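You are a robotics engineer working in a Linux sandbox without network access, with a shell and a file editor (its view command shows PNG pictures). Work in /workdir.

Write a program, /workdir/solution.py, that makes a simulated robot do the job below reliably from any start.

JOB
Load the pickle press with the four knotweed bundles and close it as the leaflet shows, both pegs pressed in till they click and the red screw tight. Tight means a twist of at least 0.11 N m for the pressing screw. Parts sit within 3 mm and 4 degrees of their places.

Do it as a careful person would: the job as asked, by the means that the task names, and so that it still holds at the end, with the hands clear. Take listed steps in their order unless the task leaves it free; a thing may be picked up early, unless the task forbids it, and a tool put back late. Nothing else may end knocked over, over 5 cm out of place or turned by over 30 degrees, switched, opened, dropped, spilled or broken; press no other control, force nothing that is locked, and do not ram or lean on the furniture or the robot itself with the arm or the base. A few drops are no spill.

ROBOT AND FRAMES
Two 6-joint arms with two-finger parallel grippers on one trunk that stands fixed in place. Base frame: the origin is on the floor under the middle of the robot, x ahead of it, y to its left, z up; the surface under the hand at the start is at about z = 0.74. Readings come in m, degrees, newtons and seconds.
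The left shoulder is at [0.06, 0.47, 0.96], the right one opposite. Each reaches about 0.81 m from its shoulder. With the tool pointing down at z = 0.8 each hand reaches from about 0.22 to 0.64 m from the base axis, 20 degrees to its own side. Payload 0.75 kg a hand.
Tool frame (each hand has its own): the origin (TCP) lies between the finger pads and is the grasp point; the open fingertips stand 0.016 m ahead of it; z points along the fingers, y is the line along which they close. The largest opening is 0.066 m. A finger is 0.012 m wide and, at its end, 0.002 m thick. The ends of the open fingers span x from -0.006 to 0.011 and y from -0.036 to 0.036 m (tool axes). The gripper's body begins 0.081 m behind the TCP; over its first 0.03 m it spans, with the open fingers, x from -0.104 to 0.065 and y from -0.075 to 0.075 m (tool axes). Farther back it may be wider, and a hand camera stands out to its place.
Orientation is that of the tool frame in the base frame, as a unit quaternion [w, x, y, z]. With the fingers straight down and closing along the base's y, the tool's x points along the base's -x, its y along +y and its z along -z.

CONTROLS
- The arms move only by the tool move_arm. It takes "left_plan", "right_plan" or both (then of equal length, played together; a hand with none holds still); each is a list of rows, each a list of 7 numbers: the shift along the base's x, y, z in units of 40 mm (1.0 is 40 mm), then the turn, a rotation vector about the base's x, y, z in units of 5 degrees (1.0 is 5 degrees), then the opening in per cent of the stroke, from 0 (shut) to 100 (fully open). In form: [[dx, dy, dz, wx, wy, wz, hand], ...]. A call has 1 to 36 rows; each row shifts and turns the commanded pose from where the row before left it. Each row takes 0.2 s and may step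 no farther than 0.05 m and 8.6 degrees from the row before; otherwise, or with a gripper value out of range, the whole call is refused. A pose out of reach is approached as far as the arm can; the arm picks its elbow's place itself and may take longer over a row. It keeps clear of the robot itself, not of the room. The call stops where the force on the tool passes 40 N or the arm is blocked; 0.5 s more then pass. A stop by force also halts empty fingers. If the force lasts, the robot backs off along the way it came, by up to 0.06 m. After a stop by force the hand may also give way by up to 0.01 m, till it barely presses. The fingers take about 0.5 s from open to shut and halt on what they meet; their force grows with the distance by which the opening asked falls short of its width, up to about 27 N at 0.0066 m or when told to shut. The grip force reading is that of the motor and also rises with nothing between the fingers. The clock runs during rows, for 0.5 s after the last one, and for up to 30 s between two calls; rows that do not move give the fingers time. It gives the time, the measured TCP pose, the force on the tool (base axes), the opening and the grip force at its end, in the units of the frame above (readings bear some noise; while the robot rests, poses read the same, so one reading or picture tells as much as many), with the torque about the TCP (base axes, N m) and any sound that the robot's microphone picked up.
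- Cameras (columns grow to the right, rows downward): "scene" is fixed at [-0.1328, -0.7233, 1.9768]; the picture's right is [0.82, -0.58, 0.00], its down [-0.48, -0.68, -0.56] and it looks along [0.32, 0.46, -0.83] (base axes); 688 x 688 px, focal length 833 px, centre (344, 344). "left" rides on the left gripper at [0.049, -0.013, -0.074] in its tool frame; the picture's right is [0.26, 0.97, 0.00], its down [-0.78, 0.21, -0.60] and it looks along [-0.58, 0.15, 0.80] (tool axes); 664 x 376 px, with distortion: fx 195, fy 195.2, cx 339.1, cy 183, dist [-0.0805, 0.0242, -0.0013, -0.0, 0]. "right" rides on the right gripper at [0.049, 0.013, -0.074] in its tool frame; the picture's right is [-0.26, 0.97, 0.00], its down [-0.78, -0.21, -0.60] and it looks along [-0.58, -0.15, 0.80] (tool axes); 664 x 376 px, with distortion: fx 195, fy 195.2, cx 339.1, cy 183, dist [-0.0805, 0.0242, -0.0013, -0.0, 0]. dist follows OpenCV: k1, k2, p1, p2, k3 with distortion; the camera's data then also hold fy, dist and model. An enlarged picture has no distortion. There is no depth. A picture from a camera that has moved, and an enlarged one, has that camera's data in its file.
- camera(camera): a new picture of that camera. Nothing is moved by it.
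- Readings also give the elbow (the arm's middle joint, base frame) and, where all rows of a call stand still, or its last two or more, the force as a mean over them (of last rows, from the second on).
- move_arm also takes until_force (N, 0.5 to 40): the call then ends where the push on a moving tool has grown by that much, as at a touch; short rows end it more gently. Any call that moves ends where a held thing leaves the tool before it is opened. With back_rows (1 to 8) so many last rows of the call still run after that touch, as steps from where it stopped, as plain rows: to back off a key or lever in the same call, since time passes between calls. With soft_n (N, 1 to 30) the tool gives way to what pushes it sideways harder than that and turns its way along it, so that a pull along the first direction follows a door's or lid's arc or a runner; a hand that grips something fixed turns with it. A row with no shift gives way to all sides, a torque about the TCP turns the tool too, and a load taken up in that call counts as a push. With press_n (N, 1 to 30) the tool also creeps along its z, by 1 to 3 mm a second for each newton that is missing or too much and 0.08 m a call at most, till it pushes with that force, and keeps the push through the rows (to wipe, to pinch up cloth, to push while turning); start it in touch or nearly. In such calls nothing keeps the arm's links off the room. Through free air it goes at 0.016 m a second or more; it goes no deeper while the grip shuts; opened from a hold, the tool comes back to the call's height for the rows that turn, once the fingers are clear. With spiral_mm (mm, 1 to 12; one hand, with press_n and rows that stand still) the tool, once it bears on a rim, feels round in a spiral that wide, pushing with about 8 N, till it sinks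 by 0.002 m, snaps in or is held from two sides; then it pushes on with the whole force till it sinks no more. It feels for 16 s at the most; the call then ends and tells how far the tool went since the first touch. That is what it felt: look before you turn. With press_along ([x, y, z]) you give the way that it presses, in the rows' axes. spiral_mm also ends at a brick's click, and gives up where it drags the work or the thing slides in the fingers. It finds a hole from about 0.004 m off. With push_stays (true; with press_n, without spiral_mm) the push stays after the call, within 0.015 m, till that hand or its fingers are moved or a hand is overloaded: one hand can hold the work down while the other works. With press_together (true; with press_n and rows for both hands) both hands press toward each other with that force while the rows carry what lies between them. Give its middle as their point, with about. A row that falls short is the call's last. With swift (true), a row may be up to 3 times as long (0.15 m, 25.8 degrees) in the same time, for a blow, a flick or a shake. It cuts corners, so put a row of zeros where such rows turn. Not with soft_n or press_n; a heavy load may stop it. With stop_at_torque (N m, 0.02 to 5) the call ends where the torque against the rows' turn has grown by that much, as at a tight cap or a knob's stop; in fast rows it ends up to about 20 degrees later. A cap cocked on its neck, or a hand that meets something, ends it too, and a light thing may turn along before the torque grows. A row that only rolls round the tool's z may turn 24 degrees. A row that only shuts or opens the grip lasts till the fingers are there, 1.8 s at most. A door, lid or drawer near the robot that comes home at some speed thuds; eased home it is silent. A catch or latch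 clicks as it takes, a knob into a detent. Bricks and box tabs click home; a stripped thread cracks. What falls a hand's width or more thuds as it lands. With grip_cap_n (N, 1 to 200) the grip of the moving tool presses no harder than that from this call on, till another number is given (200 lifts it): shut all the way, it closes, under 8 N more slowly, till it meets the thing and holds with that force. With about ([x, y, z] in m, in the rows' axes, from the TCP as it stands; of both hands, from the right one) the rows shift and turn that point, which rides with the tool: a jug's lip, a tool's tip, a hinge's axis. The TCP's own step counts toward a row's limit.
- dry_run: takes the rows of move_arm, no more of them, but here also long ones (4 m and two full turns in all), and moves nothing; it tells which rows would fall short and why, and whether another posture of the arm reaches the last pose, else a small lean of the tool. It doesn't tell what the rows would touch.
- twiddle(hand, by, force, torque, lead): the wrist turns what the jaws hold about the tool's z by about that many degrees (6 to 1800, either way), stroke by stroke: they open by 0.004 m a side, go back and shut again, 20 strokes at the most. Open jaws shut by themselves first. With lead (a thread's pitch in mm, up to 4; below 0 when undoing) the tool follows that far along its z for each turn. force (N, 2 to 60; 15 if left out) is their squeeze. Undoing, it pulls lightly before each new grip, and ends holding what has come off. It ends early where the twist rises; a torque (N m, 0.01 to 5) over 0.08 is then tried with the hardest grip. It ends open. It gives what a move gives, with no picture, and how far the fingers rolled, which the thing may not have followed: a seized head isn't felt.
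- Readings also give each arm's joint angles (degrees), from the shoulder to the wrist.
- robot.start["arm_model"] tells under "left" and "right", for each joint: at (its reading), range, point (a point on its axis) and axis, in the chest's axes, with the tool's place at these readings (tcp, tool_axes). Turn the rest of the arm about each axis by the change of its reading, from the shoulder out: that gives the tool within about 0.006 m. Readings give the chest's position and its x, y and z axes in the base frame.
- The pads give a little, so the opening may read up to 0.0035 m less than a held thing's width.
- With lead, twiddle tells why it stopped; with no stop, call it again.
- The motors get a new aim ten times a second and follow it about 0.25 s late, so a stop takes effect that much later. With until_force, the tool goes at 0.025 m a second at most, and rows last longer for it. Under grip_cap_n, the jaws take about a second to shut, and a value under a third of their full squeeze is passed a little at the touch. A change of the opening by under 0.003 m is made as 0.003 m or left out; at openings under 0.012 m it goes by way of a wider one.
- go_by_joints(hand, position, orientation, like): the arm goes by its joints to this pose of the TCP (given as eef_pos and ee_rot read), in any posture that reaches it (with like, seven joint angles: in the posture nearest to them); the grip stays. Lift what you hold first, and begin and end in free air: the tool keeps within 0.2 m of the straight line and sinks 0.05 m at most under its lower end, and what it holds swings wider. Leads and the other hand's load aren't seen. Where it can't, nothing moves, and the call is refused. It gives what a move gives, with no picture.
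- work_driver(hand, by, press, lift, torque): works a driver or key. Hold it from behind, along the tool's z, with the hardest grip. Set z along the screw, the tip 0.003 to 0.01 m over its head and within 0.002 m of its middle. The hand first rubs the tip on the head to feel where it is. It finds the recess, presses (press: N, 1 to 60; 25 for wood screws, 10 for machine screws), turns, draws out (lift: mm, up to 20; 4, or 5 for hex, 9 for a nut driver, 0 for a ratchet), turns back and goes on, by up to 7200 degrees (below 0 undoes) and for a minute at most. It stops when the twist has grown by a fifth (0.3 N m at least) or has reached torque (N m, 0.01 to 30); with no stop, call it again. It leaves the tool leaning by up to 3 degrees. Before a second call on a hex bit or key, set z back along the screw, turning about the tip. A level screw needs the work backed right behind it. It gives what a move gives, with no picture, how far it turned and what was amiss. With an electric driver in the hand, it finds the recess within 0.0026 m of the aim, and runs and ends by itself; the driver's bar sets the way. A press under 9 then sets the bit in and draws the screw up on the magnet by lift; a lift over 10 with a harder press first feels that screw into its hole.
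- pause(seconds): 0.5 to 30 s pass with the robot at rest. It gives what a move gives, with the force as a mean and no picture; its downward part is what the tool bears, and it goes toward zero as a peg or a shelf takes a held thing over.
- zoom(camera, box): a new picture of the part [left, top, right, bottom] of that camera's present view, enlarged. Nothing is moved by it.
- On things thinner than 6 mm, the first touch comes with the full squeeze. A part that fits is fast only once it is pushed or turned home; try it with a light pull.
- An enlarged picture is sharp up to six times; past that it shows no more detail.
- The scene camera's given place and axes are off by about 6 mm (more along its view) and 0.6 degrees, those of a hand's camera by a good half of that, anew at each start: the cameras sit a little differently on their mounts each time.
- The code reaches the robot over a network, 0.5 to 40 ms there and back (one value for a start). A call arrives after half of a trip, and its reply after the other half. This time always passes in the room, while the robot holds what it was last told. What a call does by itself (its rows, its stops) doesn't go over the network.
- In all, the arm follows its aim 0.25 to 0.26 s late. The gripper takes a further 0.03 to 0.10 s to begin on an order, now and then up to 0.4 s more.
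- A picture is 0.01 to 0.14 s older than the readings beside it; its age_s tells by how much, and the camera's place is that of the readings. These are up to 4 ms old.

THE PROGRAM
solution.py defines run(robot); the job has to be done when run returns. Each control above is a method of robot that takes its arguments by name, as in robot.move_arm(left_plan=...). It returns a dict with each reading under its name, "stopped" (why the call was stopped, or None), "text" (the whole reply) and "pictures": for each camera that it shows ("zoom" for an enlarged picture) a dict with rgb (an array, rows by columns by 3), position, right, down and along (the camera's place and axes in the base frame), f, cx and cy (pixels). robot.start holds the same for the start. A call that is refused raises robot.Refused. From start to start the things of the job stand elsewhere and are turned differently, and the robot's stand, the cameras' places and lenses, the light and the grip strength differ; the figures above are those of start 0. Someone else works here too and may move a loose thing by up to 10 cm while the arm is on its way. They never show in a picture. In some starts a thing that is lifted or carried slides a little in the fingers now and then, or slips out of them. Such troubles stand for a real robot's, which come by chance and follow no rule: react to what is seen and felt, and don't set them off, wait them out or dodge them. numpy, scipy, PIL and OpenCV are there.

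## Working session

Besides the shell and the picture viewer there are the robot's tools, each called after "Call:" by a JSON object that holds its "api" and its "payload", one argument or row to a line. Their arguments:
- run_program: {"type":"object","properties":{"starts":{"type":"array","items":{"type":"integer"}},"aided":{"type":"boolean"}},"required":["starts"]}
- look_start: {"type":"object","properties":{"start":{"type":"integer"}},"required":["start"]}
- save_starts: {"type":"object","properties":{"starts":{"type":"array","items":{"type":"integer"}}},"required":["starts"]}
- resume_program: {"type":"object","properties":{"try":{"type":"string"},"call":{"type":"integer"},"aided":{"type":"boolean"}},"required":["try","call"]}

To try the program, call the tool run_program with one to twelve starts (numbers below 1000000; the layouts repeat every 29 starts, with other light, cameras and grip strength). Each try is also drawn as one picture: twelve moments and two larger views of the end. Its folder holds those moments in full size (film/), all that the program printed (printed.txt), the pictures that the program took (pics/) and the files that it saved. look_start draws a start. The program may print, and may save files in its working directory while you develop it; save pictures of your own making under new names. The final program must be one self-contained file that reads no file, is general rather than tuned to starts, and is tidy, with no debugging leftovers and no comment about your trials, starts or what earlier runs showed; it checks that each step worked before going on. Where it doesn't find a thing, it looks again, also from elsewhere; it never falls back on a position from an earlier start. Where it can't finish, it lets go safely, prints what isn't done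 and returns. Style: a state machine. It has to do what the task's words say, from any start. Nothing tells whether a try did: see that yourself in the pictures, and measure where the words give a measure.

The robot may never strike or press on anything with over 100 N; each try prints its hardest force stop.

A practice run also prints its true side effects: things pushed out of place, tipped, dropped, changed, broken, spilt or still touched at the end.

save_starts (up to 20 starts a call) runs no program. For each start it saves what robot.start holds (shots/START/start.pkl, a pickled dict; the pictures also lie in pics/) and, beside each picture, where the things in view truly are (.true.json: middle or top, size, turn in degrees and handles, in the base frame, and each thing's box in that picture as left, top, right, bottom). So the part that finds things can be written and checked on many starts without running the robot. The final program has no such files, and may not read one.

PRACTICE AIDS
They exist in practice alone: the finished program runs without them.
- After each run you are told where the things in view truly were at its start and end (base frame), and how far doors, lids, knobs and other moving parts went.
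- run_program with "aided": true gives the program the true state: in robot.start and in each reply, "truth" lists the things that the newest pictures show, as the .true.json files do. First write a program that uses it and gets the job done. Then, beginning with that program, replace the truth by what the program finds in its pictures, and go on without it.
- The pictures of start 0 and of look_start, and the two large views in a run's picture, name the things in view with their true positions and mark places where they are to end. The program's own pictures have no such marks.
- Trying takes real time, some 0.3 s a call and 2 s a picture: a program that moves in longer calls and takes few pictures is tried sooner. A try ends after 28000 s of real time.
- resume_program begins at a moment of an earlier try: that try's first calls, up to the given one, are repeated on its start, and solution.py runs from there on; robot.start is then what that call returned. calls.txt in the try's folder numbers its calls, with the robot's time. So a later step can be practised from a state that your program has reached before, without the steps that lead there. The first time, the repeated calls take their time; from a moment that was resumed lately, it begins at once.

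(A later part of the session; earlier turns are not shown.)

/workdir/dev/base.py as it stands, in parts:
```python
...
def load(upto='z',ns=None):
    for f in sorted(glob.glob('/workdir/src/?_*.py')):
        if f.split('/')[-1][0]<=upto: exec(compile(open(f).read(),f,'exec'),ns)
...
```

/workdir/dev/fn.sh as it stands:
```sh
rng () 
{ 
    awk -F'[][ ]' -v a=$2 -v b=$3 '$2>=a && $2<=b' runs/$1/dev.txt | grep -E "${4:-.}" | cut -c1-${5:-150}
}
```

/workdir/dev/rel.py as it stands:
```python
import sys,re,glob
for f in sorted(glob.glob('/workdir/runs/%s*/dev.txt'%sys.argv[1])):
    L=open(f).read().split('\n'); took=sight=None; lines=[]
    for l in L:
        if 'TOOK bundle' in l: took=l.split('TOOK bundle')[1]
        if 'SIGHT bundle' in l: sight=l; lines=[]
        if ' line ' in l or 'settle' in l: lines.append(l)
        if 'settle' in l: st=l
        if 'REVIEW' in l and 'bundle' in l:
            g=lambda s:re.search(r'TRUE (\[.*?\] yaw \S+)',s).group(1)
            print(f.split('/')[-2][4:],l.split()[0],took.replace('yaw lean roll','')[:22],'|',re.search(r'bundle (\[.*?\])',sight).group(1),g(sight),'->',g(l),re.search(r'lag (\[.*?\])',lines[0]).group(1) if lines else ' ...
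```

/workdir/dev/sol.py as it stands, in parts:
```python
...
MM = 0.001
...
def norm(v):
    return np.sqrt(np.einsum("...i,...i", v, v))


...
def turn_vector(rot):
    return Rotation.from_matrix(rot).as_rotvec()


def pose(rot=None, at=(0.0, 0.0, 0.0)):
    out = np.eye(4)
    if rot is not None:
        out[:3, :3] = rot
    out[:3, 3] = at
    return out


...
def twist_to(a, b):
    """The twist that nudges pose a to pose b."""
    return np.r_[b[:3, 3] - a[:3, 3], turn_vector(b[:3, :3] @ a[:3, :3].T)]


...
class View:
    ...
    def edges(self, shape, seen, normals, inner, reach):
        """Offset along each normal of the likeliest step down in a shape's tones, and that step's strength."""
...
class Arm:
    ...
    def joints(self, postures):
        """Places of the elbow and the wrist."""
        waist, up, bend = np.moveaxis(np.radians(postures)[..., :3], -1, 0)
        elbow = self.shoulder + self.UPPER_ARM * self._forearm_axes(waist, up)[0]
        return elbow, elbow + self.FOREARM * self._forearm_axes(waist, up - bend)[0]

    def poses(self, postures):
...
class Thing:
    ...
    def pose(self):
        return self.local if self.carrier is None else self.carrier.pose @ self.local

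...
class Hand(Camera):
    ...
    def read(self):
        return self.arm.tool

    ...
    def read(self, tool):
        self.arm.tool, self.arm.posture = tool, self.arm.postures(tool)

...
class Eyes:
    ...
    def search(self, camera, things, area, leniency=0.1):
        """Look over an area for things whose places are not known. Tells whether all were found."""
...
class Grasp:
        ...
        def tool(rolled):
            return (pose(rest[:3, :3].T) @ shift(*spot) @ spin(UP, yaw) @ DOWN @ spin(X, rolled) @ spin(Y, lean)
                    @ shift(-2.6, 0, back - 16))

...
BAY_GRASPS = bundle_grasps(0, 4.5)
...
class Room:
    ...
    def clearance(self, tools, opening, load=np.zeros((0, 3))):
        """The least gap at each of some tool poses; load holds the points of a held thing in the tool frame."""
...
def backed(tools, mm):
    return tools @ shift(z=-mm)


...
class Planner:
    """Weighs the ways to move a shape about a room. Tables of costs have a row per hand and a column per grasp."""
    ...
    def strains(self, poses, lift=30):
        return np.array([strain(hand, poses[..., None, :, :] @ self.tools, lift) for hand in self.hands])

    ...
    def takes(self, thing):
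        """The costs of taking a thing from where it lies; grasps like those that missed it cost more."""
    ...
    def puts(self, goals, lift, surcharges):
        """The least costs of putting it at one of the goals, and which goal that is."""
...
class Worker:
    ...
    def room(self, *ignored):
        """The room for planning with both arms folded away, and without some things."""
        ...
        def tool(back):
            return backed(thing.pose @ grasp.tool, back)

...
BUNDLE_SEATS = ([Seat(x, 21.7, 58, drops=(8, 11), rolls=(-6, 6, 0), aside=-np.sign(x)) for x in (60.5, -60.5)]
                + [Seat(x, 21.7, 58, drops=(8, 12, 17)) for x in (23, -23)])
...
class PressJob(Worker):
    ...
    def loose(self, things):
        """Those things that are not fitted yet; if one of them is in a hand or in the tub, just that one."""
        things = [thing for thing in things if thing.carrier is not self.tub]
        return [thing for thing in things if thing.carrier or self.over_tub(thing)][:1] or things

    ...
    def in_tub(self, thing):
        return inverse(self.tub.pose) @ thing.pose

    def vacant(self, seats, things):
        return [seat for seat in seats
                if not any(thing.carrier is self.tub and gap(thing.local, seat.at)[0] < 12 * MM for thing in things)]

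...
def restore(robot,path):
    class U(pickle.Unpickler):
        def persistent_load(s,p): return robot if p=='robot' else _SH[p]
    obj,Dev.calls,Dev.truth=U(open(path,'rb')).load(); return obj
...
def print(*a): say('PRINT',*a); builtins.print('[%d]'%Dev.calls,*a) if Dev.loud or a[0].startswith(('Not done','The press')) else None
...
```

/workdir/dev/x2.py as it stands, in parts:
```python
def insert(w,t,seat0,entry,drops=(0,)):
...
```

```bash
cd /workdir; . dev/fn.sh; rng 052_start8 113 190 'PRINT|settle|line|SIGHT|travel|lowered|grip|direct' 150 | head -60; echo; rng 052_start3 462 520 'PRINT|settle|line|SIGHT|travel|lowered|grip|direct|TOOK' 150
```

```text
[114 154] PRINT Trying to put the grid into the tub: the left arm was held back: something is in its way
[115 156] line left [444.6  51.7 852.6] lag [ 0.9 -0.4  4.3] F [ 1.5 -2.7 -3.1] w 11.1
[116 156] direct 3.1
[117 164] travel right [ 0.45 -0.06  0.91] q [ 34.  46.  74.  57.  51. -94.] bias [11.4 -7.8 -5.8 -2.9  0.5 -1.7]
[119 167] travel left [0.45 0.05 0.86] q [-43.  23.  27. -11.  86. -91.] bias [-3.   3.1  0.2 -0.2 -1.1 -1.6]
[121 171] settle left lag [0.  0.4 1.8] trim [ 0.1 -0.3 -2.3 -0.6  1.1  0.2]
[125 171] SIGHT grid [-7.8 -0.7 78.6] yaw -2.1 tilt 2.0 TRUE [-7.2 -0.9 79. ] yaw -2 tilt 2
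[127 177] settle left lag [ 0.6  0.3 -0.2] trim [ 0.2 -0.3 -1.9 -0.7  0.8  0.6]
[131 177] SIGHT grid [ 0.3  2.9 77.5] yaw 0.2 tilt 0.9 TRUE [-0.7  0.8 77. ] yaw 0 tilt 0
[135 188] settle left lag [0.3 0.  1.5] trim [ 0.2 -0.3 -2.2 -0.6  1.1  0.1]
[139 188] SIGHT grid [ 0.2 -2.3 75.2] yaw -0.5 tilt 0.5 TRUE [-0.2 -2.8 75. ] yaw 0 tilt 0
[140 192] settle left lag [ 0.1  0.4 -0.8] trim [ 0.2 -0.3 -2.2 -0.6  1.1  0.1]
[144 192] SIGHT grid [-0.2  0.3 77.7] yaw 0.0 tilt 0.0 TRUE [-0.7  0.8 78. ] yaw 0 tilt 0
[145 195] line left [447.5  47.1 835.1] lag [-0.8  0.6 -3.3] F [ 0.6 -0.3  1.8] w 11.1
[145 195] lowered 62.3
[146 196] line left [447.4  47.4 845.7] lag [ 0.1 -0.3  4.4] F [ 1.9 -2.8 -4.1] w 11.1
[146 196] PRINT Trying to put the grid into the tub: the grid caught on the tub
[147 198] line left [447.1  47.8 850.6] lag [ 0.3 -0.4  5.1] F [-1.   0.8 -1.6] w 11.1
[148 198] direct 3.1
[149 206] travel right [0.31 0.01 0.93] q [ 77.  50.  77. -53.  55.  93.] bias [3.2 2.4 3.8 1.3 0.7 0.8]
[151 210] travel left [0.44 0.05 0.87] q [-45.  24.  26.  -7.  90. -97.] bias [-2.2  1.7 -0.7 -0.5 -0.6 -2.3]
[153 214] PRINT Trying to put the grid into the tub: the left arm was held back: something is in its way
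[153 214] direct 2.2
[154 218] travel right [ 0.1  -0.25  0.99] q [ 82. 102. 113.   1.  79.   2.] bias [  7.1 -10.1  -5.3  -1.    1.3  -1. ]
[156 229] travel left [0.46 0.26 0.81] q [-30.  49.  86.   6.  48. 144.] bias [-2.2  1.7 -0.7 -0.5 -0.6 -2.3]
[159 233] PRINT Trying to put the grid into the tub: the left arm was held back: something is in its way
[160 235] line left [464.1 256.7 818.1] lag [-4.1  1.2 -1.8] F [-0.2  0.4 -3.9] w 11.2
[160 235] direct 2.3
[161 236] travel left [0.46 0.26 0.81] q [-30.  49.  86.   6.  48. 144.] bias [-2.2  1.7 -0.7 -0.5 -0.6 -2.3]
[164 241] PRINT Trying to put the grid into the tub: the left arm was held back: something is in its way
[165 242] line left [463.3 256.  819.1] lag [-3.6  2.1 -2.9] F [ 1.5  0.4 -5. ] w 11.2
[165 242] direct 2.3
[167 255] travel left [0.5  0.26 0.81] q [ -23.   43.   74.   -8.   54. -140.] bias [-2.2  1.7 -0.7 -0.5 -0.6 -2.3]
[170 259] PRINT Trying to put the grid into the tub: the left arm was held back: something is in its way
[171 261] line left [508.  259.1 816.2] lag [-2.3  1.2 -0.3] F [ 0.  -0.2 -4. ] w 11.2
[171 261] direct 2.3
[172 262] travel left [0.5  0.26 0.81] q [ -23.   43.   75.   -8.   53. -140.] bias [-2.2  1.7 -0.7 -0.5 -0.6 -2.3]
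[175 267] PRINT Trying to put the grid into the tub: the left arm was held back: something is in its way
[175 267] direct 2.4
[176 269] travel left [0.5  0.26 0.81] q [ -22.   44.   79.  -12.   48. -136.] bias [-2.2  1.7 -0.7 -0.5 -0.6 -2.3]
[179 273] direct 2.5
[180 275] travel left [0.5  0.26 0.8 ] q [ -20.   46.   83.  -18.   43. -130.] bias [-2.2  1.7 -0.7 -0.5 -0.6 -2.3]
[183 280] direct 2.7
[184 282] travel left [0.5  0.26 0.8 ] q [-16.  42.  76. -28.  54. -92.] bias [-2.2  1.7 -0.7 -0.5 -0.6 -2.3]
[187 286] settle left lag [-2.7 -0.3 -2.8] trim [ 0.1 -0.9 -1.  -0.6  0.6  0.9]
[189 289] line left [507.  262.4 783.4] lag [-3.1  2.  -5.9] F [-2.6  1.2 14.1] w 11.1
[189 289] lowered 13.9
[190 291] line left [501.4 264.3 793.6] lag [2.5 0.1 7.9] F [ 5.5 -2.2 -4.3] w 11.1
[190 291] PRINT Not done: put the grid into the tub; lay the four bundles on the grid; put the plate on the bundles; put the lid on; press both pegs i

[465 584] SIGHT plate [ 0.3 -0.5 37.3] yaw -0.4 tilt 0.2 TRUE [-0.1 -1.  37.5] yaw 0 tilt 0
[466 589] grip left 46.0 -> 46.0 0.1
[467 591] line left [461.7 136.5 840. ] lag [-1.3 -0.   1. ] F [ 5.5 -4.1 -3.1] w 46.0
[468 593] travel left [0.46 0.18 0.87] q [ -27.   53.   85.  -32.   46. -105.] bias [-4.2  2.1 -1.7  2.2  0.5 -1.5]
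[472 593] direct 5.6
[474 604] travel left [0.09 0.24 1.  ] q [-81. 102. 113.  -3.  79.   1.] bias [-3.9  1.6 -1.1  2.1  0.5 -1.4]
[475 606] grip right 56.0 -> 56.0 0.0
[476 613] travel right [ 0.41 -0.17  0.86] q [ 34.  64. 109.  55.  19. 109.] bias [ 2.3 -4.  -3.8 -4.4 -0.8  3. ]
[478 615] travel right [ 0.46 -0.18  0.81] q [ 29.  52. 101.  58.  21. 101.] bias [ 0.9  2.3 -2.4 -2.1 -2.   4. ]
[480 619] PRINT Trying to put the lid on: the right arm was held back: something is in its way
[481 621] line right [ 461.1 -180.3  800.4] lag [4.1 1.9 2.9] F [ 3.8  1.5 -3.7] w 56.0
[481 621] direct 6.0
[482 622] grip right 56.0 -> 56.0 0.1
[483 630] travel right [ 0.43 -0.24  0.86] q [  19.   64.  116.   87.   29. -114.] bias [ 0.9  2.3 -2.4 -2.1 -2.   4. ]
[485 632] travel right [ 0.46 -0.19  0.81] q [  25.   50.  105.   95.   26. -119.] bias [ 0.8  2.   0.4 -1.8 -2.4  3.5]
[487 636] settle right lag [1.5 1.6 0.1] trim [ 0.7 -0.  -0.1  3.  -1.3 -3. ]
[489 639] settle right lag [ 0.6  0.4 -0.5] trim [ 0.7 -0.  -0.1  3.  -1.3 -3. ]
[490 640] line right [ 474.  -158.4  775.7] lag [1.9 0.6 0.7] F [-4.1 -2.5  2.3] w 56.0
[492 642] grip right 0.0 -> 37.4 27.2
[493 643] line right [ 471.4 -158.7  795.9] lag [3.6 0.6 5. ] F [ 3.9  2.4 -6.1] w 37.4
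[494 643] TOOK lid right yaw lean roll 60 -45 0 cost 6.0
[494 643] direct 2.8
[495 648] travel left [0.38 0.19 0.95] q [-40.  80. 108.  -6.  27.   5.] bias [-4.   2.5 -0.9  2.2  0.5 -1.3]
[497 652] travel right [0.46 0.1  0.87] q [ 54.  27.  45.  23.  28. -25.] bias [ 2.4  0.5 -0.2 -1.9 -2.4  3.7]
[499 656] settle right lag [2.2 1.1 2.9] trim [ 0.5  0.5 -1.  -3.  -0.3  3. ]
[501 656] SIGHT lid [-3.9 -2.7 79.2] yaw -0.5 tilt 0.2 TRUE [-5.3 -2.5 77.5] yaw 0 tilt 1
[503 662] PRINT Trying to put the lid on: the right arm was held back: something is in its way
[504 663] line right [455.3 106.4 844.1] lag [ 1.9 -0.5  7.5] F [ 1.2  1.9 -5.2] w 37.4
[505 663] direct 2.7
[506 668] travel left [0.41 0.21 0.91] q [-24.  71. 114. -79.  28. 102.] bias [-3.1  3.4 -1.2  2.5 -0.1 -1. ]
[508 670] travel right [0.46 0.1  0.87] q [ 52.  25.  42.  20.  31. -24.] bias [ 1.3 -1.1 -3.1 -2.1 -2.7  3.3]
[510 675] PRINT Trying to put the lid on: the right arm was held back: something is in its way
[511 675] direct 2.7
[512 677] travel left [0.41 0.2  0.91] q [-25.  71. 111. -76.  27.  98.] bias [-10.7   5.8 -11.1   2.9   0.4  -2. ]
[518 677] PRINT Trying to put the lid on: the tub is not where it was
[519 687] travel left [0.08 0.25 0.99] q [-81. 102. 112.  -3.  80.   1.] bias [-10.7   5.8 -11.1   2.9   0.4  -2. ]
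```

```bash
cd /workdir; . dev/fn.sh; rng 052_start10 285 313 'PRINT|settle|line|SIGHT|travel|lowered|grip|direct|TOOK' 140; echo ...; rng 052_start10 385 483 'PRINT|settle|SIGHT|lowered|grip|direct|TOOK|REVIEW|LAID|ALL' 170; python3 dev/rel.py 052 | cut -c1-170
```

```text
[285 397] travel left [0.5  0.37 0.84] q [-13.  52.  84.   3.  57.  81.] bias [ 4.5 -7.7  5.1 -3.6  2.4  5.6]
[288 399] travel left [0.5  0.36 0.82] q [-14.  49.  85.   2.  55.  81.] bias [ 6.9 -2.3  2.  -3.2  2.   6.3]
[290 403] settle left lag [0.4 0.4 0.1] trim [-0.4  0.4  0.8  1.1 -2.6 -1.4]
[292 405] settle left lag [ 0.3  0.5 -0.6] trim [-0.4  0.4  0.8  1.1 -2.6 -1.4]
[293 407] line left [496.5 364.4 772.1] lag [0.6 0.7 0.6] F [0.  0.1 2.1] w 41.1
[295 408] grip left 0.0 -> 27.6 33.1
[296 410] line left [494.7 363.2 793.8] lag [1.  1.  2.7] F [ 1.4 -0.2 -4.4] w 27.6
[297 410] TOOK bundle left yaw lean roll -90 0 0 cost 3.1
[297 410] direct 2.4
[298 414] travel right [ 0.33 -0.08  0.96] q [ 55.  76. 107. -10.  15.  11.] bias [-3.3  3.6 -2.8  0.5  0.1  3.1]
[300 419] travel left [0.4  0.06 0.89] q [-53.  36.  47.   4.  82.  46.] bias [ 3.7 -2.3 -1.1 -4.   0.1  6.6]
[302 422] travel left [0.45 0.09 0.86] q [-46.  34.  49.   6.  76.  50.] bias [ 0.7 -4.2  0.9 -3.8  2.3  4.7]
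[304 426] settle left lag [-0.2 -0.5  2. ] trim [-0.5  0.7  0.7  1.5 -1.7 -1.1]
[311 426] SIGHT bundle [24.5  0.6 91.6] yaw 0.7 tilt 0.8 TRUE [24.   0.3 92. ] yaw 0 tilt 1
[312 431] line left [448.4  95.1 823.1] lag [-0.6 -0.1 -1.6] F [ 0.7 -1.5  2. ] w 27.6
[312 431] lowered 39.6
[313 433] line left [447.8  95.5 832.8] lag [ 0.6 -0.4  5.3] F [ 0.8 -0.6 -4.1] w 27.6
[313 433] PRINT Trying to lay the four bundles on the grid: the bundle caught on the tub
...
[389 526] settle left lag [ 0.4  0.7 -0.2] trim [-0.4 -0.1  0.   2.7 -0.5 -2.9]
[396 526] SIGHT bundle [-22.3   1.2  94.8] yaw 0.5 tilt 1.5 TRUE [-22.1   0.8  95. ] yaw 0 tilt 4
[399 534] lowered 7.9
[406 534] SIGHT bundle [-22.6   2.   46.2] yaw 0.3 tilt 0.5 TRUE [-23.1   0.8  47. ] yaw 0 tilt 2
[407 541] settle left lag [ 0.7 -0.3 -0.3] trim [-0.4 -0.1  0.   2.7 -0.5 -2.9]
[414 541] SIGHT bundle [-24.4   0.4  39.3] yaw -0.6 tilt 0.4 TRUE [-24.   -0.3  40. ] yaw -1 tilt 2
[415 549] settle left lag [ 0.7  0.1 -0.4] trim [-0.4 -0.1  0.   2.7 -0.5 -2.9]
[422 549] SIGHT bundle [-23.7  -0.1  39. ] yaw -0.5 tilt 0.0 TRUE [-23.   -1.2  39. ] yaw 0 tilt 2
[423 556] grip left 31.5 -> 31.3 0.1
[424 559] LAID [-23.    0.   38.7] grasp [ 5.9  2.6 10.6]
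[432 560] REVIEW False bundle [-22.2   3.   21.8] yaw -0.2 tilt 0.5 TRUE [-22.2   2.8  22. ] yaw 0 tilt 57
[432 560] ALL G(0.1 -1.0 4 y0 t0) B(63.1 -0.7 22 y0 t0) B(-61.1 -0.2 22 y2 t0) B(24.0 0.3 22 y0 t0) B(-22.2 2.8 22 y0 t57)
[432 560] PRINT Trying to lay the four bundles on the grid: the bundle does not sit in its place
[439 576] direct inf
[439 576] PRINT Trying to lay the four bundles on the grid: no hand can straighten the bundle
[444 584] direct inf
[444 584] PRINT Trying to lay the four bundles on the grid: no hand can straighten the bundle
[449 592] direct inf
[449 592] PRINT Trying to lay the four bundles on the grid: no hand can straighten the bundle
[454 600] direct inf
[454 600] direct inf
[457 611] PRINT Trying to lay the four bundles on the grid: no hand can bring the bundle to its place
[462 614] direct inf
[462 614] direct inf
[465 628] PRINT Trying to lay the four bundles on the grid: no hand can bring the bundle to its place
[470 631] direct 8.4
[471 639] grip left 41.0 -> 41.0 0.0
[477 651] settle left lag [-0.6  0.7  0.4] trim [ 0.5  0.3 -0.1 -1.2 -1.3  0.8]
[479 653] settle left lag [0.1 0.5 0. ] trim [ 0.5  0.3 -0.1 -1.2 -1.3  0.8]
[481 657] PRINT Trying to lay the four bundles on the grid: the fingers met something on the way to the bundle
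[483 666] PRINT Not done: lay the four bundles on the grid; put the plate on the bundles; put the lid on; press both pegs in till they click; put the screw into the lid; 
start10 [196  left  -90 0 23 cost 3 | [59.6 -0.3 29.5] [59.1 -0.9 30. ] yaw -1 -> [62.1 -0.7 22. ] yaw 0 [ 0.1 -0.6  4.4]
start10 [281  left  -90 8 -23 cost  | [-59.   -0.1  30.5] [-60.1   0.9  30. ] yaw 1 -> [-62.1   0.7  22. ] yaw 2 [-0.4 -0.6  4.2]
start10 [367  left  -90 0 0 cost 3. | [23.5 -0.1 29.8] [23.   0.2 30. ] yaw -1 -> [23.   0.2 22. ] yaw -1 [-0.5  0.9  4. ]
start10 [432  left  90 0 -23 cost 4 | [-23.7  -0.1  39. ] [-23.   -1.2  39. ] yaw 0 -> [-22.2   2.8  22. ] yaw 0 [-0.2 -0.4  2.6]
start3 [183  left  -90 -8 -23 cost | [60.   0.1 33.5] [60.3 -0.3 34. ] yaw 0 -> [63.3 -0.6 22. ] yaw 0 [-0.6 -0.5  3. ]
start3 [251  left  -90 8 -23 cost  | [-59.    0.2  31. ] [-59.3   0.2  31. ] yaw 1 -> [-62.3   0.5  22. ] yaw 2 [2.  0.4 4.4]
start3 [333  left  90 0 0 cost 3.1 | [23.4  0.9 28.3] [22.2  0.7 29. ] yaw 0 -> [22.2  0.7 22. ] yaw -1 [-0.8 -0.1  3.2]
start3 [393  left  90 0 0 cost 2.7 | [-22.7  -0.3  34.2] [-23.2  -0.6  35. ] yaw 0 -> [-23.2  -0.6  22. ] yaw 0 [0.5 0.1 2.9]
start3 [400  left  90 0 0 cost 2.7 | [-22.7  -0.3  34.2] [-23.2  -0.6  35. ] yaw 0 -> [-62.3   0.5  22. ] yaw 2 [0.5 0.1 2.9]
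start3 [404  left  90 0 0 cost 2.7 | [-22.7  -0.3  34.2] [-23.2  -0.6  35. ] yaw 0 -> [-23.2  -0.6  22. ] yaw 0 [0.5 0.1 2.9]
start3 [408  left  90 0 0 cost 2.7 | [-22.7  -0.3  34.2] [-23.2  -0.6  35. ] yaw 0 -> [22.2  0.7 22. ] yaw -1 [0.5 0.1 2.9]
start3 [412  left  90 0 0 cost 2.7 | [-22.7  -0.3  34.2] [-23.2  -0.6  35. ] yaw 0 -> [62.2 -1.5 22. ] yaw -1 [0.5 0.1 2.9]
start6 [197  left  90 -8 -23 cost  | [58.8 -0.2 30. ] [56.9  1.1 32. ] yaw 1 -> [60.   1.6 22. ] yaw 1 [ 0.3 -1.   3.6]
start6 [272  left  90 0 23 cost 3. | [-59.4   0.6  29.9] [-59.7   0.3  30. ] yaw 1 -> [-63.8  -0.   22. ] yaw 0 [-0.8 -0.5  1.7]
start6 [333  left  90 0 0 cost 2.4 | [22.7  0.4 33.4] [22.4  0.5 34. ] yaw 1 -> [22.4  0.5 22. ] yaw 2 [0.2 0.6 3.2]
start6 [406  left  -90 0 0 cost 3. | [-22.9  -0.3  29.5] [-23.3  -0.4  30. ] yaw 1 -> [-23.2   0.6  22. ] yaw 3 [-0.8 -1.1  3.3]
start6 [413  left  -90 0 0 cost 3. | [-22.9  -0.3  29.5] [-23.3  -0.4  30. ] yaw 1 -> [60.   1.6 22. ] yaw 1 [-0.8 -1.1  3.3]
start6 [417  left  -90 0 0 cost 3. | [-22.9  -0.3  29.5] [-23.3  -0.4  30. ] yaw 1 -> [22.4  0.5 22. ] yaw 2 [-0.8 -1.1  3.3]
start6 [421  left  -90 0 0 cost 3. | [-22.9  -0.3  29.5] [-23.3  -0.4  30. ] yaw 1 -> [-23.2   0.6  22. ] yaw 3 [-0.8 -1.1  3.3]
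start6 [425  left  -90 0 0 cost 3. | [-22.9  -0.3  29.5] [-23.3  -0.4  30. ] yaw 1 -> [-62.8  -0.2  22. ] yaw 0 [-0.8 -1.1  3.3]
```

```bash
cd /workdir; . dev/fn.sh; rng 052_start3 494 530 'PRINT|measure|refit|WATCH|travel|exam|FOUND' 170 | head -40; ls runs/052_start3/v | awk -F_ '$1>=505 && $1<=514'
```

```text
[494 643]  measure right lid span 4/5 match 1.00 mk 1.00 shown 0.49 surp 0.4 [ 0.1 -0.1 -0.3  0.4  0.1 -0.2] err [0.5 0.7 0.3] yaw -0.1
[495 648] travel left [0.38 0.19 0.95] q [-40.  80. 108.  -6.  27.   5.] bias [-4.   2.5 -0.9  2.2  0.5 -1.3]
[496 648]  measure left tub span 23/8 match 0.98 mk 1.00 shown 1.00 surp 0.7 [-4.  -2.1  0.4 -0.2  0.7 -0.5] err [-5.4  2.   1.6] yaw -0.4
[496 648] WATCHER left
[497 652] travel right [0.46 0.1  0.87] q [ 54.  27.  45.  23.  28. -25.] bias [ 2.4  0.5 -0.2 -1.9 -2.4  3.7]
[500 656]  measure left lid span 23/6 match 0.85 mk 0.87 shown 0.84 surp 0.7 [-1.2 -2.2 -3.4 -0.2 -0.2 -0.6] err [-1.2  2.8  1.5] yaw -0.8
[500 656]   refit lid match 0.85 surp 0.7 [-1.2 -2.2 -3.4 -0.2 -0.2 -0.6] err [-1.2  2.8  1.5] yaw -0.8
[501 656]  measure right lid span 5/2 match 0.80 mk 0.70 shown 0.49 surp 0.2 [ 0.1  0.2  0.   0.   0.  -0. ] err [-0.8  3.7  3.1] yaw -0.6
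[503 662] PRINT Trying to put the lid on: the right arm was held back: something is in its way
[505 663]  measure right lid span 3/1 match 0.85 mk 0.70 shown 0.49 surp 0.1 [-0.  0.  0. -0. -0. -0.] err [-1.   3.1  2.4] yaw -0.0
[506 668] travel left [0.41 0.21 0.91] q [-24.  71. 114. -79.  28. 102.] bias [-3.1  3.4 -1.2  2.5 -0.1 -1. ]
[507 668]  measure left tub span 27/9 match 0.38 mk 0.61 shown 0.46 surp 1.2 [ 2.2  3.5  1.9  1.  -0.6  2.2] err [0.7 7.8 3.4] yaw 2.2
[507 668]   refit tub match 0.75 surp 2.4 [14.1 -4.  11.4 -0.4 -0.5  2.1] err [12.5  0.3 12.8] yaw 2.1
[507 668] WATCHER left
[508 670] travel right [0.46 0.1  0.87] q [ 52.  25.  42.  20.  31. -24.] bias [ 1.3 -1.1 -3.1 -2.1 -2.7  3.3]
[510 675] PRINT Trying to put the lid on: the right arm was held back: something is in its way
[511 675]  measure right lid span 5/2 match 0.80 mk 0.70 shown 0.49 surp 0.1 [-0.   0.  -0.1 -0.   0.   0. ] err [-1.2  3.   1.9] yaw -0.9
[512 677] travel left [0.41 0.2  0.91] q [-25.  71. 111. -76.  27.  98.] bias [-10.7   5.8 -11.1   2.9   0.4  -2. ]
[513 677]  measure left tub span 19/8 match 0.54 mk 0.00 shown 0.43 surp 2.6 [15.3 -3.2 -0.3  0.3 -0.3  1. ] err [16.9  0.1  1.2] yaw 2.0
[518 677] PRINT Trying to put the lid on: the tub is not where it was
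[519 687] travel left [0.08 0.25 0.99] q [-81. 102. 112.  -3.  80.   1.] bias [-10.7   5.8 -11.1   2.9   0.4  -2. ]
[525 687]  measure scene tub span 25/4 match 0.83 mk 0.82 shown 0.54 surp 0.4 [ 0.8 -1.1  1.4 -0.1 -0.1 -0.3] err [-1.6  2.8  1.4] yaw 0.1
[525 687] examine tub -0.18 [0.46 0.11 0.74]
[526 698] travel right [ 0.09 -0.24  1.  ] q [ 82. 103. 112.  -2.  79.   4.] bias [ 1.3 -1.1 -3.1 -2.1 -2.7  3.3]
[527 702] travel left [0.41 0.21 0.92] q [-27.  72. 103. -39.  35.  60.] bias [-10.7   5.8 -11.1   2.9   0.4  -2. ]
0505_right_lid.jpg
0507_left_tub.jpg
0511_right_lid.jpg
0513_left_tub_BAD.jpg
```

```bash
cd /workdir; cat > dev/t20.py <<'E'
import sys,re,glob; import numpy as np
rows=[]
for f in glob.glob('/workdir/runs/0[45]*_start*/dev.txt'):
    q={};
    for l in open(f):
        m=re.search(r'travel (\w+) .* q \[(.*?)\]',l)
        if m: q[m[1]]=np.array(m[2].split(),float)
        m=re.search(r'settle (\w+) lag \[(.*?)\] trim \[(.*?)\]',l)
        if m and m[1] in q:
            lag=np.array(m[2].split(),float)
            if np.linalg.norm(lag)<1.5: rows.append(np.r_[q[m[1]],np.array(m[3].split(),float),hash(f+m[1])%9973])
R=np.array(rows); np.set_printoptions(precision=2,suppress=True,linewidth=150)
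print(len(R),R[:,6:12].mean(0),R[:,6:12].std(0))
for j,name,edges in((2,'bend',(20,35,50,70,90,120,160)),(4,'pitch',(10,25,35,50,70,120)),(3,'roll',(-170,-70,-35,-12,12,35,70,170))):
    for a,b in zip(edges,edges[1:]):
        m=(R[:,j]>=a)&(R[:,j]<b)
        if m.sum(): print(name,a,b,m.sum(),R[m,6:12].mean(0),R[m,6:12].std(0))
# per arm spread
w=np.vstack([R[R[:,12]==k,6:12]-R[R[:,12]==k,6:12].mean(0) for k in set(R[:,12])]); print('within',w.std(0))
E
python3 dev/t20.py
```

```text
797 [ 0.05  0.4  -0.14  0.13 -0.7  -0.08] [0.31 0.56 0.75 1.06 1.05 1.04]
bend 20 35 3 [ 0.17  0.17 -1.63 -0.37  0.7   0.2 ] [0.05 0.66 0.6  0.4  0.37 0.29]
bend 35 50 76 [-0.07  0.61  0.07  0.69 -0.89 -0.66] [0.33 0.42 0.84 1.46 0.93 1.32]
bend 50 70 260 [ 0.06  0.58 -0.16 -0.   -0.66  0.02] [0.28 0.49 0.79 0.99 1.02 0.91]
bend 70 90 295 [ 0.04  0.37 -0.14  0.09 -0.75 -0.01] [0.3  0.49 0.71 1.01 1.08 1.  ]
bend 90 120 141 [ 0.07  0.1  -0.19  0.2  -0.67 -0.13] [0.32 0.6  0.7  0.95 1.14 1.05]
bend 120 160 22 [ 0.19 -0.   -0.29  0.05 -0.39  0.1 ] [0.43 0.86 0.27 1.12 0.67 1.32]
pitch 10 25 6 [ 0.1   1.07 -0.42  0.32  0.27 -0.25] [0.12 0.07 0.07 0.33 0.11 0.21]
pitch 25 35 37 [ 0.09  0.76 -0.42  0.11 -0.23 -0.07] [0.22 0.45 0.36 1.22 0.8  1.3 ]
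pitch 35 50 194 [ 0.02  0.38 -0.37  0.37 -0.36 -0.3 ] [0.3  0.57 0.53 1.2  0.83 1.28]
pitch 50 70 398 [ 0.02  0.34 -0.08  0.18 -0.85 -0.09] [0.32 0.53 0.79 1.03 1.11 0.99]
pitch 70 120 162 [ 0.14  0.48  0.05 -0.26 -0.9   0.2 ] [0.29 0.57 0.85 0.82 1.06 0.68]
roll -170 -70 8 [ 0.12  1.05 -0.47  0.05  0.18 -0.19] [0.07 0.11 0.16 0.35 0.18 0.27]
roll -70 -35 26 [ 0.05  0.79 -0.49 -0.    0.11 -0.09] [0.1  0.43 0.22 0.4  0.21 0.38]
roll -35 -12 94 [ 0.11  0.39 -0.14 -0.4  -0.59  0.42] [0.34 0.45 0.65 1.09 0.8  0.98]
roll -12 12 433 [ 0.06  0.33 -0.1  -0.   -0.85  0.09] [0.32 0.55 0.79 0.94 1.12 0.89]
roll 12 35 152 [-0.04  0.36 -0.06  0.7  -0.82 -0.72] [0.3  0.6  0.88 1.26 1.1  1.24]
roll 35 70 63 [ 0.03  0.64 -0.32  0.53 -0.27 -0.46] [0.27 0.53 0.34 0.93 0.71 1.1 ]
roll 70 170 21 [ 0.07  0.77 -0.53  0.24  0.08 -0.06] [0.17 0.43 0.21 0.73 0.34 0.73]
within [0.3  0.46 0.67 1.02 0.92 0.99]
```

```bash
cd /workdir; cat > dev/t21.py <<'E'
import sys; sys.path.insert(0,'/workdir/dev'); import os; os.chdir('/tmp')
from sol import *
import re
job,_=restore(None,'/workdir/runs/051_start3/ck_BUNDLES_256.pkl')
np.set_printoptions(precision=1,suppress=True,linewidth=150)
for run,side in (('052_start10','left'),('052_start3','right')):
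  q=None; last=None
  for l in open(f'/workdir/runs/{run}/dev.txt'):
    m=re.search(r'travel (\w+) .* q \[(.*?)\]',l)
    if m and m[1]==side: q=np.array(m[2].split(),float)
    m=re.search(r'\[(\d+) .*settle (\w+) lag \[(.*?)\] trim \[(.*?)\]',l)
    if m and m[2]==side:
        t=np.array(m[4].split(),float); arm=job.hands[side=='right'].arm
        if last is not None and (t==last).all(): continue
        last=t; tw=twist_to(arm.poses(q),arm.poses(q+t))
        builtins.print(m[1],q,t,tw[:3]*1e3,np.degrees(tw[3:]))
E
python3 dev/t21.py
```

```text
41 [-55.  31.  48.  21.  69. 117.] [ 0.   1.4  2.2  0.5 -3.  -0.9] [ 1.6 -2.2  3.3] [-1.9 -1.4 -0.3]
44 [-55.  31.  48.  21.  69. 117.] [ 0.   1.1  1.8  0.6 -3.  -0.7] [ 2.6 -3.2  2.6] [-1.8 -1.5 -0.6]
53 [-51.  47.  81.  23.  47. 125.] [-0.   0.8  0.8  1.1 -2.8 -1.3] [ 4.1 -5.4  5.1] [-2.3 -1.9 -0.3]
70 [ -30.   47.   81.   -1.   52. -113.] [ 0.5 -0.4 -1.1 -1.2  0.2  1.5] [ 5.1 -2.   1.8] [-1.  -0.  -0.3]
73 [ -30.   47.   81.   -1.   52. -113.] [ 0.5 -0.3 -0.5 -1.6 -0.4  1.8] [ 3.3 -2.2  0. ] [-1.3  0.  -0.4]
83 [ -48.   39.   56.   -3.   70. -126.] [ 0.5  0.4  0.1 -1.4 -1.1  1.2] [ 3.  -2.9  3.8] [-1.9 -0.1 -0.2]
106 [ -48.   39.   56.   -3.   70. -126.] [ 0.5 -0.1 -0.9 -1.6 -0.2  1.3] [ 3.1 -4.2  4.1] [-1.8  0.3 -0.3]
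127 [-19.  48.  86.  -3.  74.  78.] [-0.4  0.2  0.4  0.8 -1.9 -0.5] [ 3.8 -1.1 -2.3] [ 0.3 -1.9 -0.4]
142 [ -54.   40.   65.   36.   50. -154.] [ 0.4  0.4 -0.2 -1.  -1.   0.8] [ 2.5 -2.6  4.3] [-1.4  0.1 -0.4]
170 [ -54.   40.   65.   36.   50. -154.] [ 0.6  0.3 -0.3 -1.5 -1.1  1.4] [ 3.2 -2.2  3.3] [-1.4  0.4 -0.5]
179 [ -54.   40.   65.   36.   50. -154.] [ 0.6  0.3 -0.5 -1.7 -1.   1.5] [ 3.3 -2.8  4.2] [-1.5  0.5 -0.5]
204 [-14.  41.  72.  -6.  80. -93.] [ 0.3 -0.4 -0.7 -0.8 -0.1  0.7] [ 3.5 -1.4 -0.5] [-1.  -0.2  0.1]
218 [ -45.   33.   49.  -15.   89. -129.] [ 0.5  0.2  0.1 -1.3 -0.8  0.8] [ 2.4 -2.4  1.8] [-1.7  0.2  0.3]
246 [ -45.   33.   49.  -15.   89. -129.] [ 0.5 -0.2 -0.7 -1.3 -0.3  0.9] [ 3.3 -3.3  2.1] [-1.8  0.3  0.1]
264 [ -45.   33.   49.  -15.   89. -129.] [ 0.5 -0.1 -0.7 -1.2 -0.3  0.9] [ 3.7 -3.2  2.9] [-1.8  0.1  0.1]
290 [-14.  49.  85.   2.  55.  81.] [-0.4  0.4  0.8  1.1 -2.6 -1.4] [ 4.7 -1.4 -0.2] [ 0.2 -2.4  0.3]
304 [-46.  34.  49.   6.  76.  50.] [-0.5  0.7  0.7  1.5 -1.7 -1.1] [ 3.  -2.9  3.6] [-0.3 -2.3  0. ]
322 [-46.  34.  50.   6.  77.  50.] [-0.5  0.9  0.9  1.2 -1.9 -1.1] [ 2.3 -3.6  4.2] [-0.7 -2.2  0.1]
342 [-46.  34.  50.   6.  77.  50.] [-0.5  0.5  0.4  1.5 -1.8 -1.3] [ 4.  -3.9  3. ] [-0.5 -2.4  0.2]
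377 [-17.  42.  79.   7.  30.  85.] [-0.3  0.3  0.8  2.4 -2.7 -2.5] [ 4.5 -1.5  2.6] [-0.1 -2.4  0.2]
389 [-60.  48.  80.  38.  46.  16.] [-0.4 -0.1  0.   2.7 -0.5 -2.9] [ 2.8 -3.3  2.9] [-0.8 -1.9  0.3]
477 [ -54.   31.   52.   10.   72. -142.] [ 0.5  0.3 -0.1 -1.2 -1.3  0.8] [ 3.6 -4.   2.5] [-2.   0.1 -0.1]
487 [  25.   50.  105.   95.   26. -119.] [ 0.7 -0.  -0.1  3.  -1.3 -3. ] [3.1 2.9 1.2] [-0.4 -1.5 -0.4]
499 [ 54.  27.  45.  23.  28. -25.] [ 0.5  0.5 -1.  -3.  -0.3  3. ] [ 1.6  4.4 12.6] [ 0.6 -1.3 -0.7]
549 [ 55.  40.  80. -64.  37. 105.] [ 0.1 -0.1 -1.   1.   0.5 -0.7] [1.4 3.1 3.3] [ 0.3 -0.  -0.4]
561 [ 58.  43.  88. -70.  38. 117.] [ 0.  -0.5 -1.8  2.2  0.8 -1.7] [2.9 4.  2.2] [ 0.2  0.3 -0.9]
564 [ 58.  43.  88. -70.  38. 117.] [-0.  -0.3 -1.1  1.   0.4 -0.8] [2.2 3.  1.8] [ 0.2  0.  -0.4]
575 [ 53.  28.  48.  24.  25. -27.] [ 0.4  0.6 -0.6 -3.  -0.7  3. ] [ 2.5  3.4 11.8] [ 0.7 -1.4 -0.9]
581 [ 53.  28.  48.  24.  25. -27.] [ 0.3  0.8 -0.3 -2.7 -0.6  2.6] [ 2.5  2.1 11.9] [ 0.6 -1.3 -0.8]
591 [ 53.  27.  45.  20.  29. -23.] [ 0.2  0.4 -0.8 -2.2 -0.7  2.3] [ 4.4  3.  11.3] [ 0.9 -1.3 -1. ]
596 [ 53.  27.  45.  20.  29. -23.] [ 0.4  0.5 -1.1 -2.8 -0.6  2.9] [ 3.7  4.7 14.2] [ 1.  -1.6 -1. ]
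602 [ 53.  27.  45.  20.  29. -23.] [ 0.5  0.6 -0.5 -2.7 -0.7  2.7] [ 1.5  3.8 11.2] [ 0.6 -1.4 -0.8]
619 [ 54.  40.  81. -66.  36. 106.] [ 0.1 -0.2 -1.1  0.9  0.7 -0.5] [2.1 2.7 3.2] [ 0.3 -0.2 -0.6]
```

```bash
cd /workdir; cat > dev/t22.py <<'E'
import sys; sys.path.insert(0,'/workdir/dev'); import os; os.chdir('/tmp')
from sol import *
import re,glob
job,_=restore(None,'/workdir/runs/051_start3/ck_BUNDLES_256.pkl')
np.set_printoptions(precision=2,suppress=True,linewidth=150)
arm=job.hands[0].arm; D=[]; groups={}
for f in glob.glob('/workdir/runs/0[45]*_start*/dev.txt'):
    txt=open(f).read()
    if not re.search(r'^\[\d \d+\]',txt,re.M): continue
    q={}; load={'left':'','right':''}; dead=set()
    for l in txt.splitlines():
        if 'STOP' in l or 'REACH' in l or 'STATE PEGS' in l or 'SIGHT lid' in l and float(re.search(r'\[.*?\].*?\[(.*?)\]',l)[1].split()[2])<70: break
        m=re.search(r'travel (\w+) .* q \[(.*?)\]',l)
        if m: q[m[1]]=np.array(m[2].split(),float)
        m=re.search(r'TOOK (\w+) (\w+)',l)
        if m: load[m[2]]=m[1]
        m=re.search(r'grip (\w+) ([\d.]+)',l)
        if m and float(m[2])>0: load[m[1]]=''
        m=re.search(r'settle (\w+) lag \[(.*?)\] trim \[(.*?)\]',l)
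        if m and m[1] in q and norm(np.array(m[2].split(),float))<1.5:
            t=np.array(m[3].split(),float)
            if abs(t).max()<2.95: D.append((groups.setdefault(f+m[1],len(groups)),q[m[1]],t,load[m[1]]))
names=['tub','lid','plate','grid','bundle']
def feats(q):
    Q=q+0.01*np.vstack([np.zeros(6),np.eye(6)]); e,w=arm.joints(Q); T=arm.poses(Q)
    Z=np.stack([e[:,2],w[:,2],T[:,2,3],0.1*T[:,2,0]],1); G=(Z[1:]-Z[0])/np.radians(0.01)/arm.STIFFNESS[:,None]
    J=np.array([twist_to(T[0],t) for t in T[1:]]).T/0.01
    return G,J,T[0]
A=[];b=[];W=np.array([3,2.5,2,1,1,0.7]); n=4+5+6
for g,q,t,ld in D:
    G,J,T=feats(q); Ji=np.linalg.inv(J); a=np.zeros((6,n+6*len(groups)))
    a[:,:4]=G
    if ld in names: a[:,4+names.index(ld)]=G[:,2]
    a[:,9:15]=np.eye(6)
    a[:,n+6*g:n+6*g+3]=Ji[:,:3]*MM; a[:,n+6*g+3:n+6*g+6]=Ji[:,3:]@T[:3,:3]*np.radians(1)
    A.append(a*W[:,None]); b.append(t*W)
A=np.vstack(A); b=np.concatenate(b)
reg=np.diag(np.r_[np.full(9,0.001),np.full(6,0.1),np.tile([.1,.1,.1,.3,.3,.3],len(groups))])
x=np.linalg.lstsq(np.vstack([A,reg]),np.r_[b,np.zeros(len(reg))],rcond=None)[0]
builtins.print(len(D),len(groups),'coef',x[:4],'loads',x[4:9],'const',x[9:15]); builtins.print('res',((b-A@x).reshape(-1,6)/W).std(0),'raw',(b.reshape(-1,6)/W).std(0))
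N=x[n:].reshape(-1,6); builtins.print('nuis',N.mean(0),N.std(0))
E
python3 dev/t22.py
```

```text
566 31 coef [6.53 2.49 2.38 0.07] loads [1.88 0.75 0.75 0.43 0.22] const [ 0.04 -0.09 -0.    0.01 -0.28 -0.  ]
res [0.08 0.13 0.2  0.19 0.22 0.26] raw [0.35 0.52 0.78 1.18 1.02 1.14]
nuis [-0.1   0.12 -5.15 -0.34  0.62 -0.  ] [0.52 0.67 0.72 0.79 0.2  0.13]
```

```bash
cd /workdir; ls runs/052_start10/*.pkl | tr '\n' ' '; cat > dev/t23.py <<'E'
import sys; sys.path.insert(0,'/workdir/dev'); import os; os.chdir('/tmp')
from sol import *
import glob
np.set_printoptions(precision=1,suppress=True,linewidth=150)
f=sorted(glob.glob('/workdir/runs/052_start10/ck_BUNDLES_4[34]*.pkl'))[1]
job,_=restore(None,f); b=job.loose(job.bundles)[0]; seat=job.vacant(BUNDLE_SEATS,job.bundles)[0]
for t in job.bundles+[job.grid]: builtins.print(job.in_tub(t)[:3,3]*1e3, np.degrees(turn_vector(job.in_tub(t)[:3,:3])))
P=Planner(job.room(b),job.hands,BAY_GRASPS); tk=P.takes(b); pu=P.puts(job.tub.pose@seat.poses,30,seat.surcharges)
builtins.print(np.isfinite(tk).sum(),np.isfinite(pu[0]).sum(),np.isfinite(P.strains(b.pose)).sum())
out=[]
for G in BAY_GRASPS:
    T=b.pose@G.tool; out.append((1e3*P.room.clearance(np.array([backed(T,m) for m in (0,10,25)]),G.opening).min(),G.yaw,G.lean,G.roll,G.tool[1,3]*1e3))
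builtins.print(np.array(sorted(out)[-8:]))
E
python3 dev/t23.py
```

```text
runs/052_start10/ck_BUNDLES_119.pkl runs/052_start10/ck_BUNDLES_196.pkl runs/052_start10/ck_BUNDLES_281.pkl runs/052_start10/ck_BUNDLES_314.pkl runs/052_start10/ck_BUNDLES_367.pkl runs/052_start10/ck_BUNDLES_433.pkl runs/052_start10/ck_BUNDLES_439.pkl runs/052_start10/ck_BUNDLES_444.pkl runs/052_start10/ck_BUNDLES_449.pkl runs/052_start10/ck_BUNDLES_457.pkl runs/052_start10/ck_BUNDLES_465.pkl runs/052_start10/ck_GRID_63.pkl runs/052_start10/ck_SURVEY_0.pkl runs/052_start10/ck_TUB_35.pkl [-21.3   3.1  21.1] [  2.1   1.4 179.9]
[23.4  1.1 21.6] [ 0.2  0.1 -0. ]
[62.4 -0.4 21.9] [  0.8   0.1 179.7]
[-61.3   0.3  21.7] [   0.1    0.8 -179. ]
[ 3.5  6.7 16.6] [ 11.1  -1.8 177.2]
0 120 118
[[ -2.9  90.  -48.    0.  -37.9]
 [ -2.8 -90.   -8.   23.   -0.3]
 [ -2.1 -90.    0.   23.   -2.6]
 [ -2.   90.    0.  -23.    2.6]
 [ -2.   90.   -8.    0.   30.8]
 [ -2.  -90.   -8.    0.   29.2]
 [ -2.   90.    0.    0.   32.6]
 [ -2.  -90.    0.    0.   27.4]]
```

```bash
cd /workdir; . dev/fn.sh; rng 052_start10 340 445 ' grid ' 150 | sed 's/measure //'; for s in 3 6; do echo; rng 052_start$s 330 440 ' grid ' 150 | grep -v inhand | awk 'NR%3==0' | sed 's/measure //' | head -12; done
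```

```text
[344 463]  right grid span 7/1 match 0.80 mk 0.78 shown 0.60 surp 1.5 [ 0.4  0.  -1.1 -0.3 -0.1  0.3] err [ 6.7 -0.1 -2.4] yaw 1.1
[348 463]  left grid span 3/1 match 0.82 mk 0.37 shown 0.35 surp 3.9 [ 0.5  2.6  2.3 -0.1 -0.1 -0.3] err [6.8 2.  0.7] yaw 0.6
[352 471]  right grid span 6/1 match 0.76 mk 0.76 shown 0.60 surp 1.0 [ 0.3  0.2 -0.8 -0.2  0.   0.2] err [ 6.8 -0.1 -2.5] yaw 1.1
[352 471]   refit grid match 0.76 surp 1.0 [ 0.3  0.2 -0.8 -0.2 -0.   0.2] err [ 6.8 -0.1 -2.4] yaw 1.1
[356 471]  left grid span 3/1 match 0.80 mk 0.50 shown 0.36 surp 3.1 [ 0.3  1.9  1.7 -0.1 -0.1 -0.3] err [ 6.8  1.6 -0.1] yaw 0.7
[362 480]  left grid span 3/1 match 0.93 mk 0.86 shown 0.29 surp 0.8 [-0.1 -0.3 -0.3 -0.1 -0.   0.2] err [ 6.5 -0.7 -2.2] yaw 1.7
[365 480]  right grid span 7/1 match 0.80 mk 0.76 shown 0.58 surp 0.8 [ 0.3  0.5 -0.5 -0.2  0.1 -0.2] err [ 6.8  0.2 -2.3] yaw 1.3
[391 526]  right grid span 5/1 match 0.81 mk 0.59 shown 0.48 surp 1.2 [-0.9  1.7 -1.4  0.1 -0.1  0.1] err [ 7.5  1.8 -2.9] yaw 1.5
[395 526]  left grid span 3/1 match 0.76 mk 0.88 shown 0.46 surp 1.2 [-0.2 -0.7 -0.2 -0.2  0.   0.1] err [ 8.2 -1.1 -1.7] yaw 1.2
[395 526]   refit grid match 0.76 surp 1.2 [-0.2 -0.7 -0.2 -0.2  0.   0.1] err [ 8.2 -1.1 -1.7] yaw 1.2
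[401 534]  right grid span 5/1 match 0.74 mk 0.46 shown 0.44 surp 1.0 [-0.6  1.4 -1.2  0.  -0.  -0. ] err [ 7.8  0.9 -2.8] yaw 1.0
[401 534]   refit grid match 0.74 surp 1.0 [-0.6  1.4 -1.2  0.  -0.  -0. ] err [ 7.8  0.9 -2.8] yaw 1.0
[405 534]  left grid span 3/1 match 0.64 mk 0.91 shown 0.40 surp 1.1 [ 0.6 -0.5 -0.8 -0.1 -0.1  0.3] err [ 7.3 -1.6 -2.8] yaw 0.7
[405 534]   refit grid match 0.83 surp 3.8 [ 3.5 12.4  6.8  0.3  6.4  0.2] err [10.2 11.2  4.8] yaw 0.6
[409 541]  right grid span 6/2 match 0.31 mk 0.16 shown 0.28 surp 0.5 [-0.5  0.5  0.2  0.2  0.1  0. ] err [10.2 11.7  4.8] yaw 0.8
[413 541]  left grid span 3/1 match 0.23 mk 0.07 shown 0.06 surp 0.4 [ 0.2 -0.1 -0.4  0.4  0.2 -0. ] err [10.7 11.1  4.4] yaw 0.8
[413 541]   refit grid match 0.80 surp 1.3 [ 3.3  2.5  2.  -1.9  2.5  1.1] err [13.9 13.7  6.8] yaw 1.6
[417 549]  right grid span 6/2 match 0.20 mk 0.08 shown 0.23 surp 2.1 [-2.3  1.3  2.4  2.6  3.   0.3] err [11.6 15.   9.4] yaw 2.4
[421 549]  left grid span 4/2 match 0.84 mk 0.00 shown 0.32 surp 1.0 [-0.3  0.5  0.6  0.2  0.2  0.1] err [13.6 14.2  7.7] yaw 1.7
[427 560]  left grid span 4/2 match 0.73 mk 0.16 shown 0.29 surp 5.0 [ 1.8 -3.9 -1.5  2.8  2.3 -0.8] err [15.2 10.7  5.8] yaw 1.2
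[427 560]   refit grid match 0.80 surp 1.3 [-0.7 -4.2  4.2 -1.5  1.1 -0.3] err [12.6 10.4 11.5] yaw 0.9
[430 560]  right grid span 5/2 match 0.17 mk 0.29 shown 0.44 surp 0.5 [-0.1 -0.2  0.9  0.1  0.  -0. ] err [12.4 10.1 12.4] yaw 0.9
[439 576]  left grid span 7/2 match 0.26 mk 0.44 shown 0.41 surp 1.1 [-0.1 -1.2  0.2  0.   0.2  0. ] err [12.3 11.4 11.6] yaw 1.3
[439 576]   refit grid match 0.79 surp 2.0 [ 0.2 -4.8 -1.2  4.1 -3.2 -3.9] err [12.6  7.8 10.3] yaw -2.1
[444 584]  left grid span 9/2 match 0.54 mk 0.43 shown 0.39 surp 1.0 [ 0.7 -0.6  0.4  0.8  0.5 -0.4] err [11.6  6.8 11.6] yaw -3.0

[363 479]  left grid span 3/1 match 0.77 mk 0.94 shown 0.29 surp 1.0 [ 0.3 -0.8 -0.9 -0.2 -0.1 -0. ] err [-1.4 -0.8  0.7] yaw -0.4
[373 487]  left grid span 3/1 match 0.71 mk 0.27 shown 0.36 surp 5.3 [-1.3  4.2  2.9 -0.   0.1 -0.1] err [-2.8  4.2  4.6] yaw -0.5
[377 492]   refit grid match 0.75 surp 2.2 [-1.9  2.2  1.6 -0.3  1.5 -0.7] err [ -2.2 -10.3  14.5] yaw -0.2
[387 502]  left grid span 6/5 match 0.79 mk 0.12 shown 0.15 surp 2.1 [ 0.7 -0.   1.1  0.6 -3.5  1.2] err [ -0.9 -17.5   8.3] yaw 2.0
[402 513]  left grid span 8/2 match 0.70 mk 0.05 shown 0.34 surp 1.2 [-1.  -0.1  1.2 -0.1 -0.2 -0.1] err [ -3.  -20.9   8.7] yaw 0.5
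[406 513]   refit grid match 0.68 surp 0.8 [-0.6 -0.1  0.7 -0.  -0.1 -0.1] err [ -2.8 -21.3   8.3] yaw 0.6
[435 555]  left grid span 5/2 match 0.00 mk 0.00 shown 0.00 surp 0.0 [0. 0. 0. 0. 0. 0.] err [ -2.2 -20.1   6.9] yaw 0.9

[361 497]   refit grid match 0.78 surp 1.8 [-0.5  0.7 -0.4  0.  -0.8 -0.4] err [ 0.6 -5.7 -1.2] yaw -0.7
[371 506]  right grid span 6/2 match 0.79 mk 0.48 shown 0.55 surp 1.8 [ 1.  -1.4  3.1  0.4 -0.  -0.2] err [-1.3 -8.6  2.3] yaw -0.8
[381 514]  right grid span 6/1 match 0.75 mk 0.36 shown 0.44 surp 1.9 [ 1.5  0.9 -0.4  0.   0.1 -0. ] err [ 0.1 -6.4  0.7] yaw -0.8
[395 524]  left grid span 7/3 match 0.21 mk 0.25 shown 0.18 surp 1.2 [-1.3  0.3 -0.2  1.   0.7  0.6] err [-2.7 -7.8  1.3] yaw -0.2
[401 534]   refit grid match 0.80 surp 0.9 [ 0.7 -0.2  0.4 -0.1 -0.   0.1] err [  3.6  -0.9 -11.2] yaw -0.6
[411 546]   refit grid match 0.71 surp 2.5 [ 0.6 -3.3 -0.6 -0.2 -1.   1.8] err [  3.8  -4.2 -12.1] yaw 1.0
[419 546]  left grid span 7/2 match 0.70 mk 0.21 shown 0.43 surp 0.7 [ 0.2 -0.6 -0.2 -0.  -0.3  0.1] err [  3.4  -4.  -11.3] yaw 1.0
[423 546]   refit grid match 0.71 surp 0.5 [ 0.2 -0.3 -0.1 -0.  -0.2  0.1] err [  3.5  -3.9 -11.1] yaw 1.0
```

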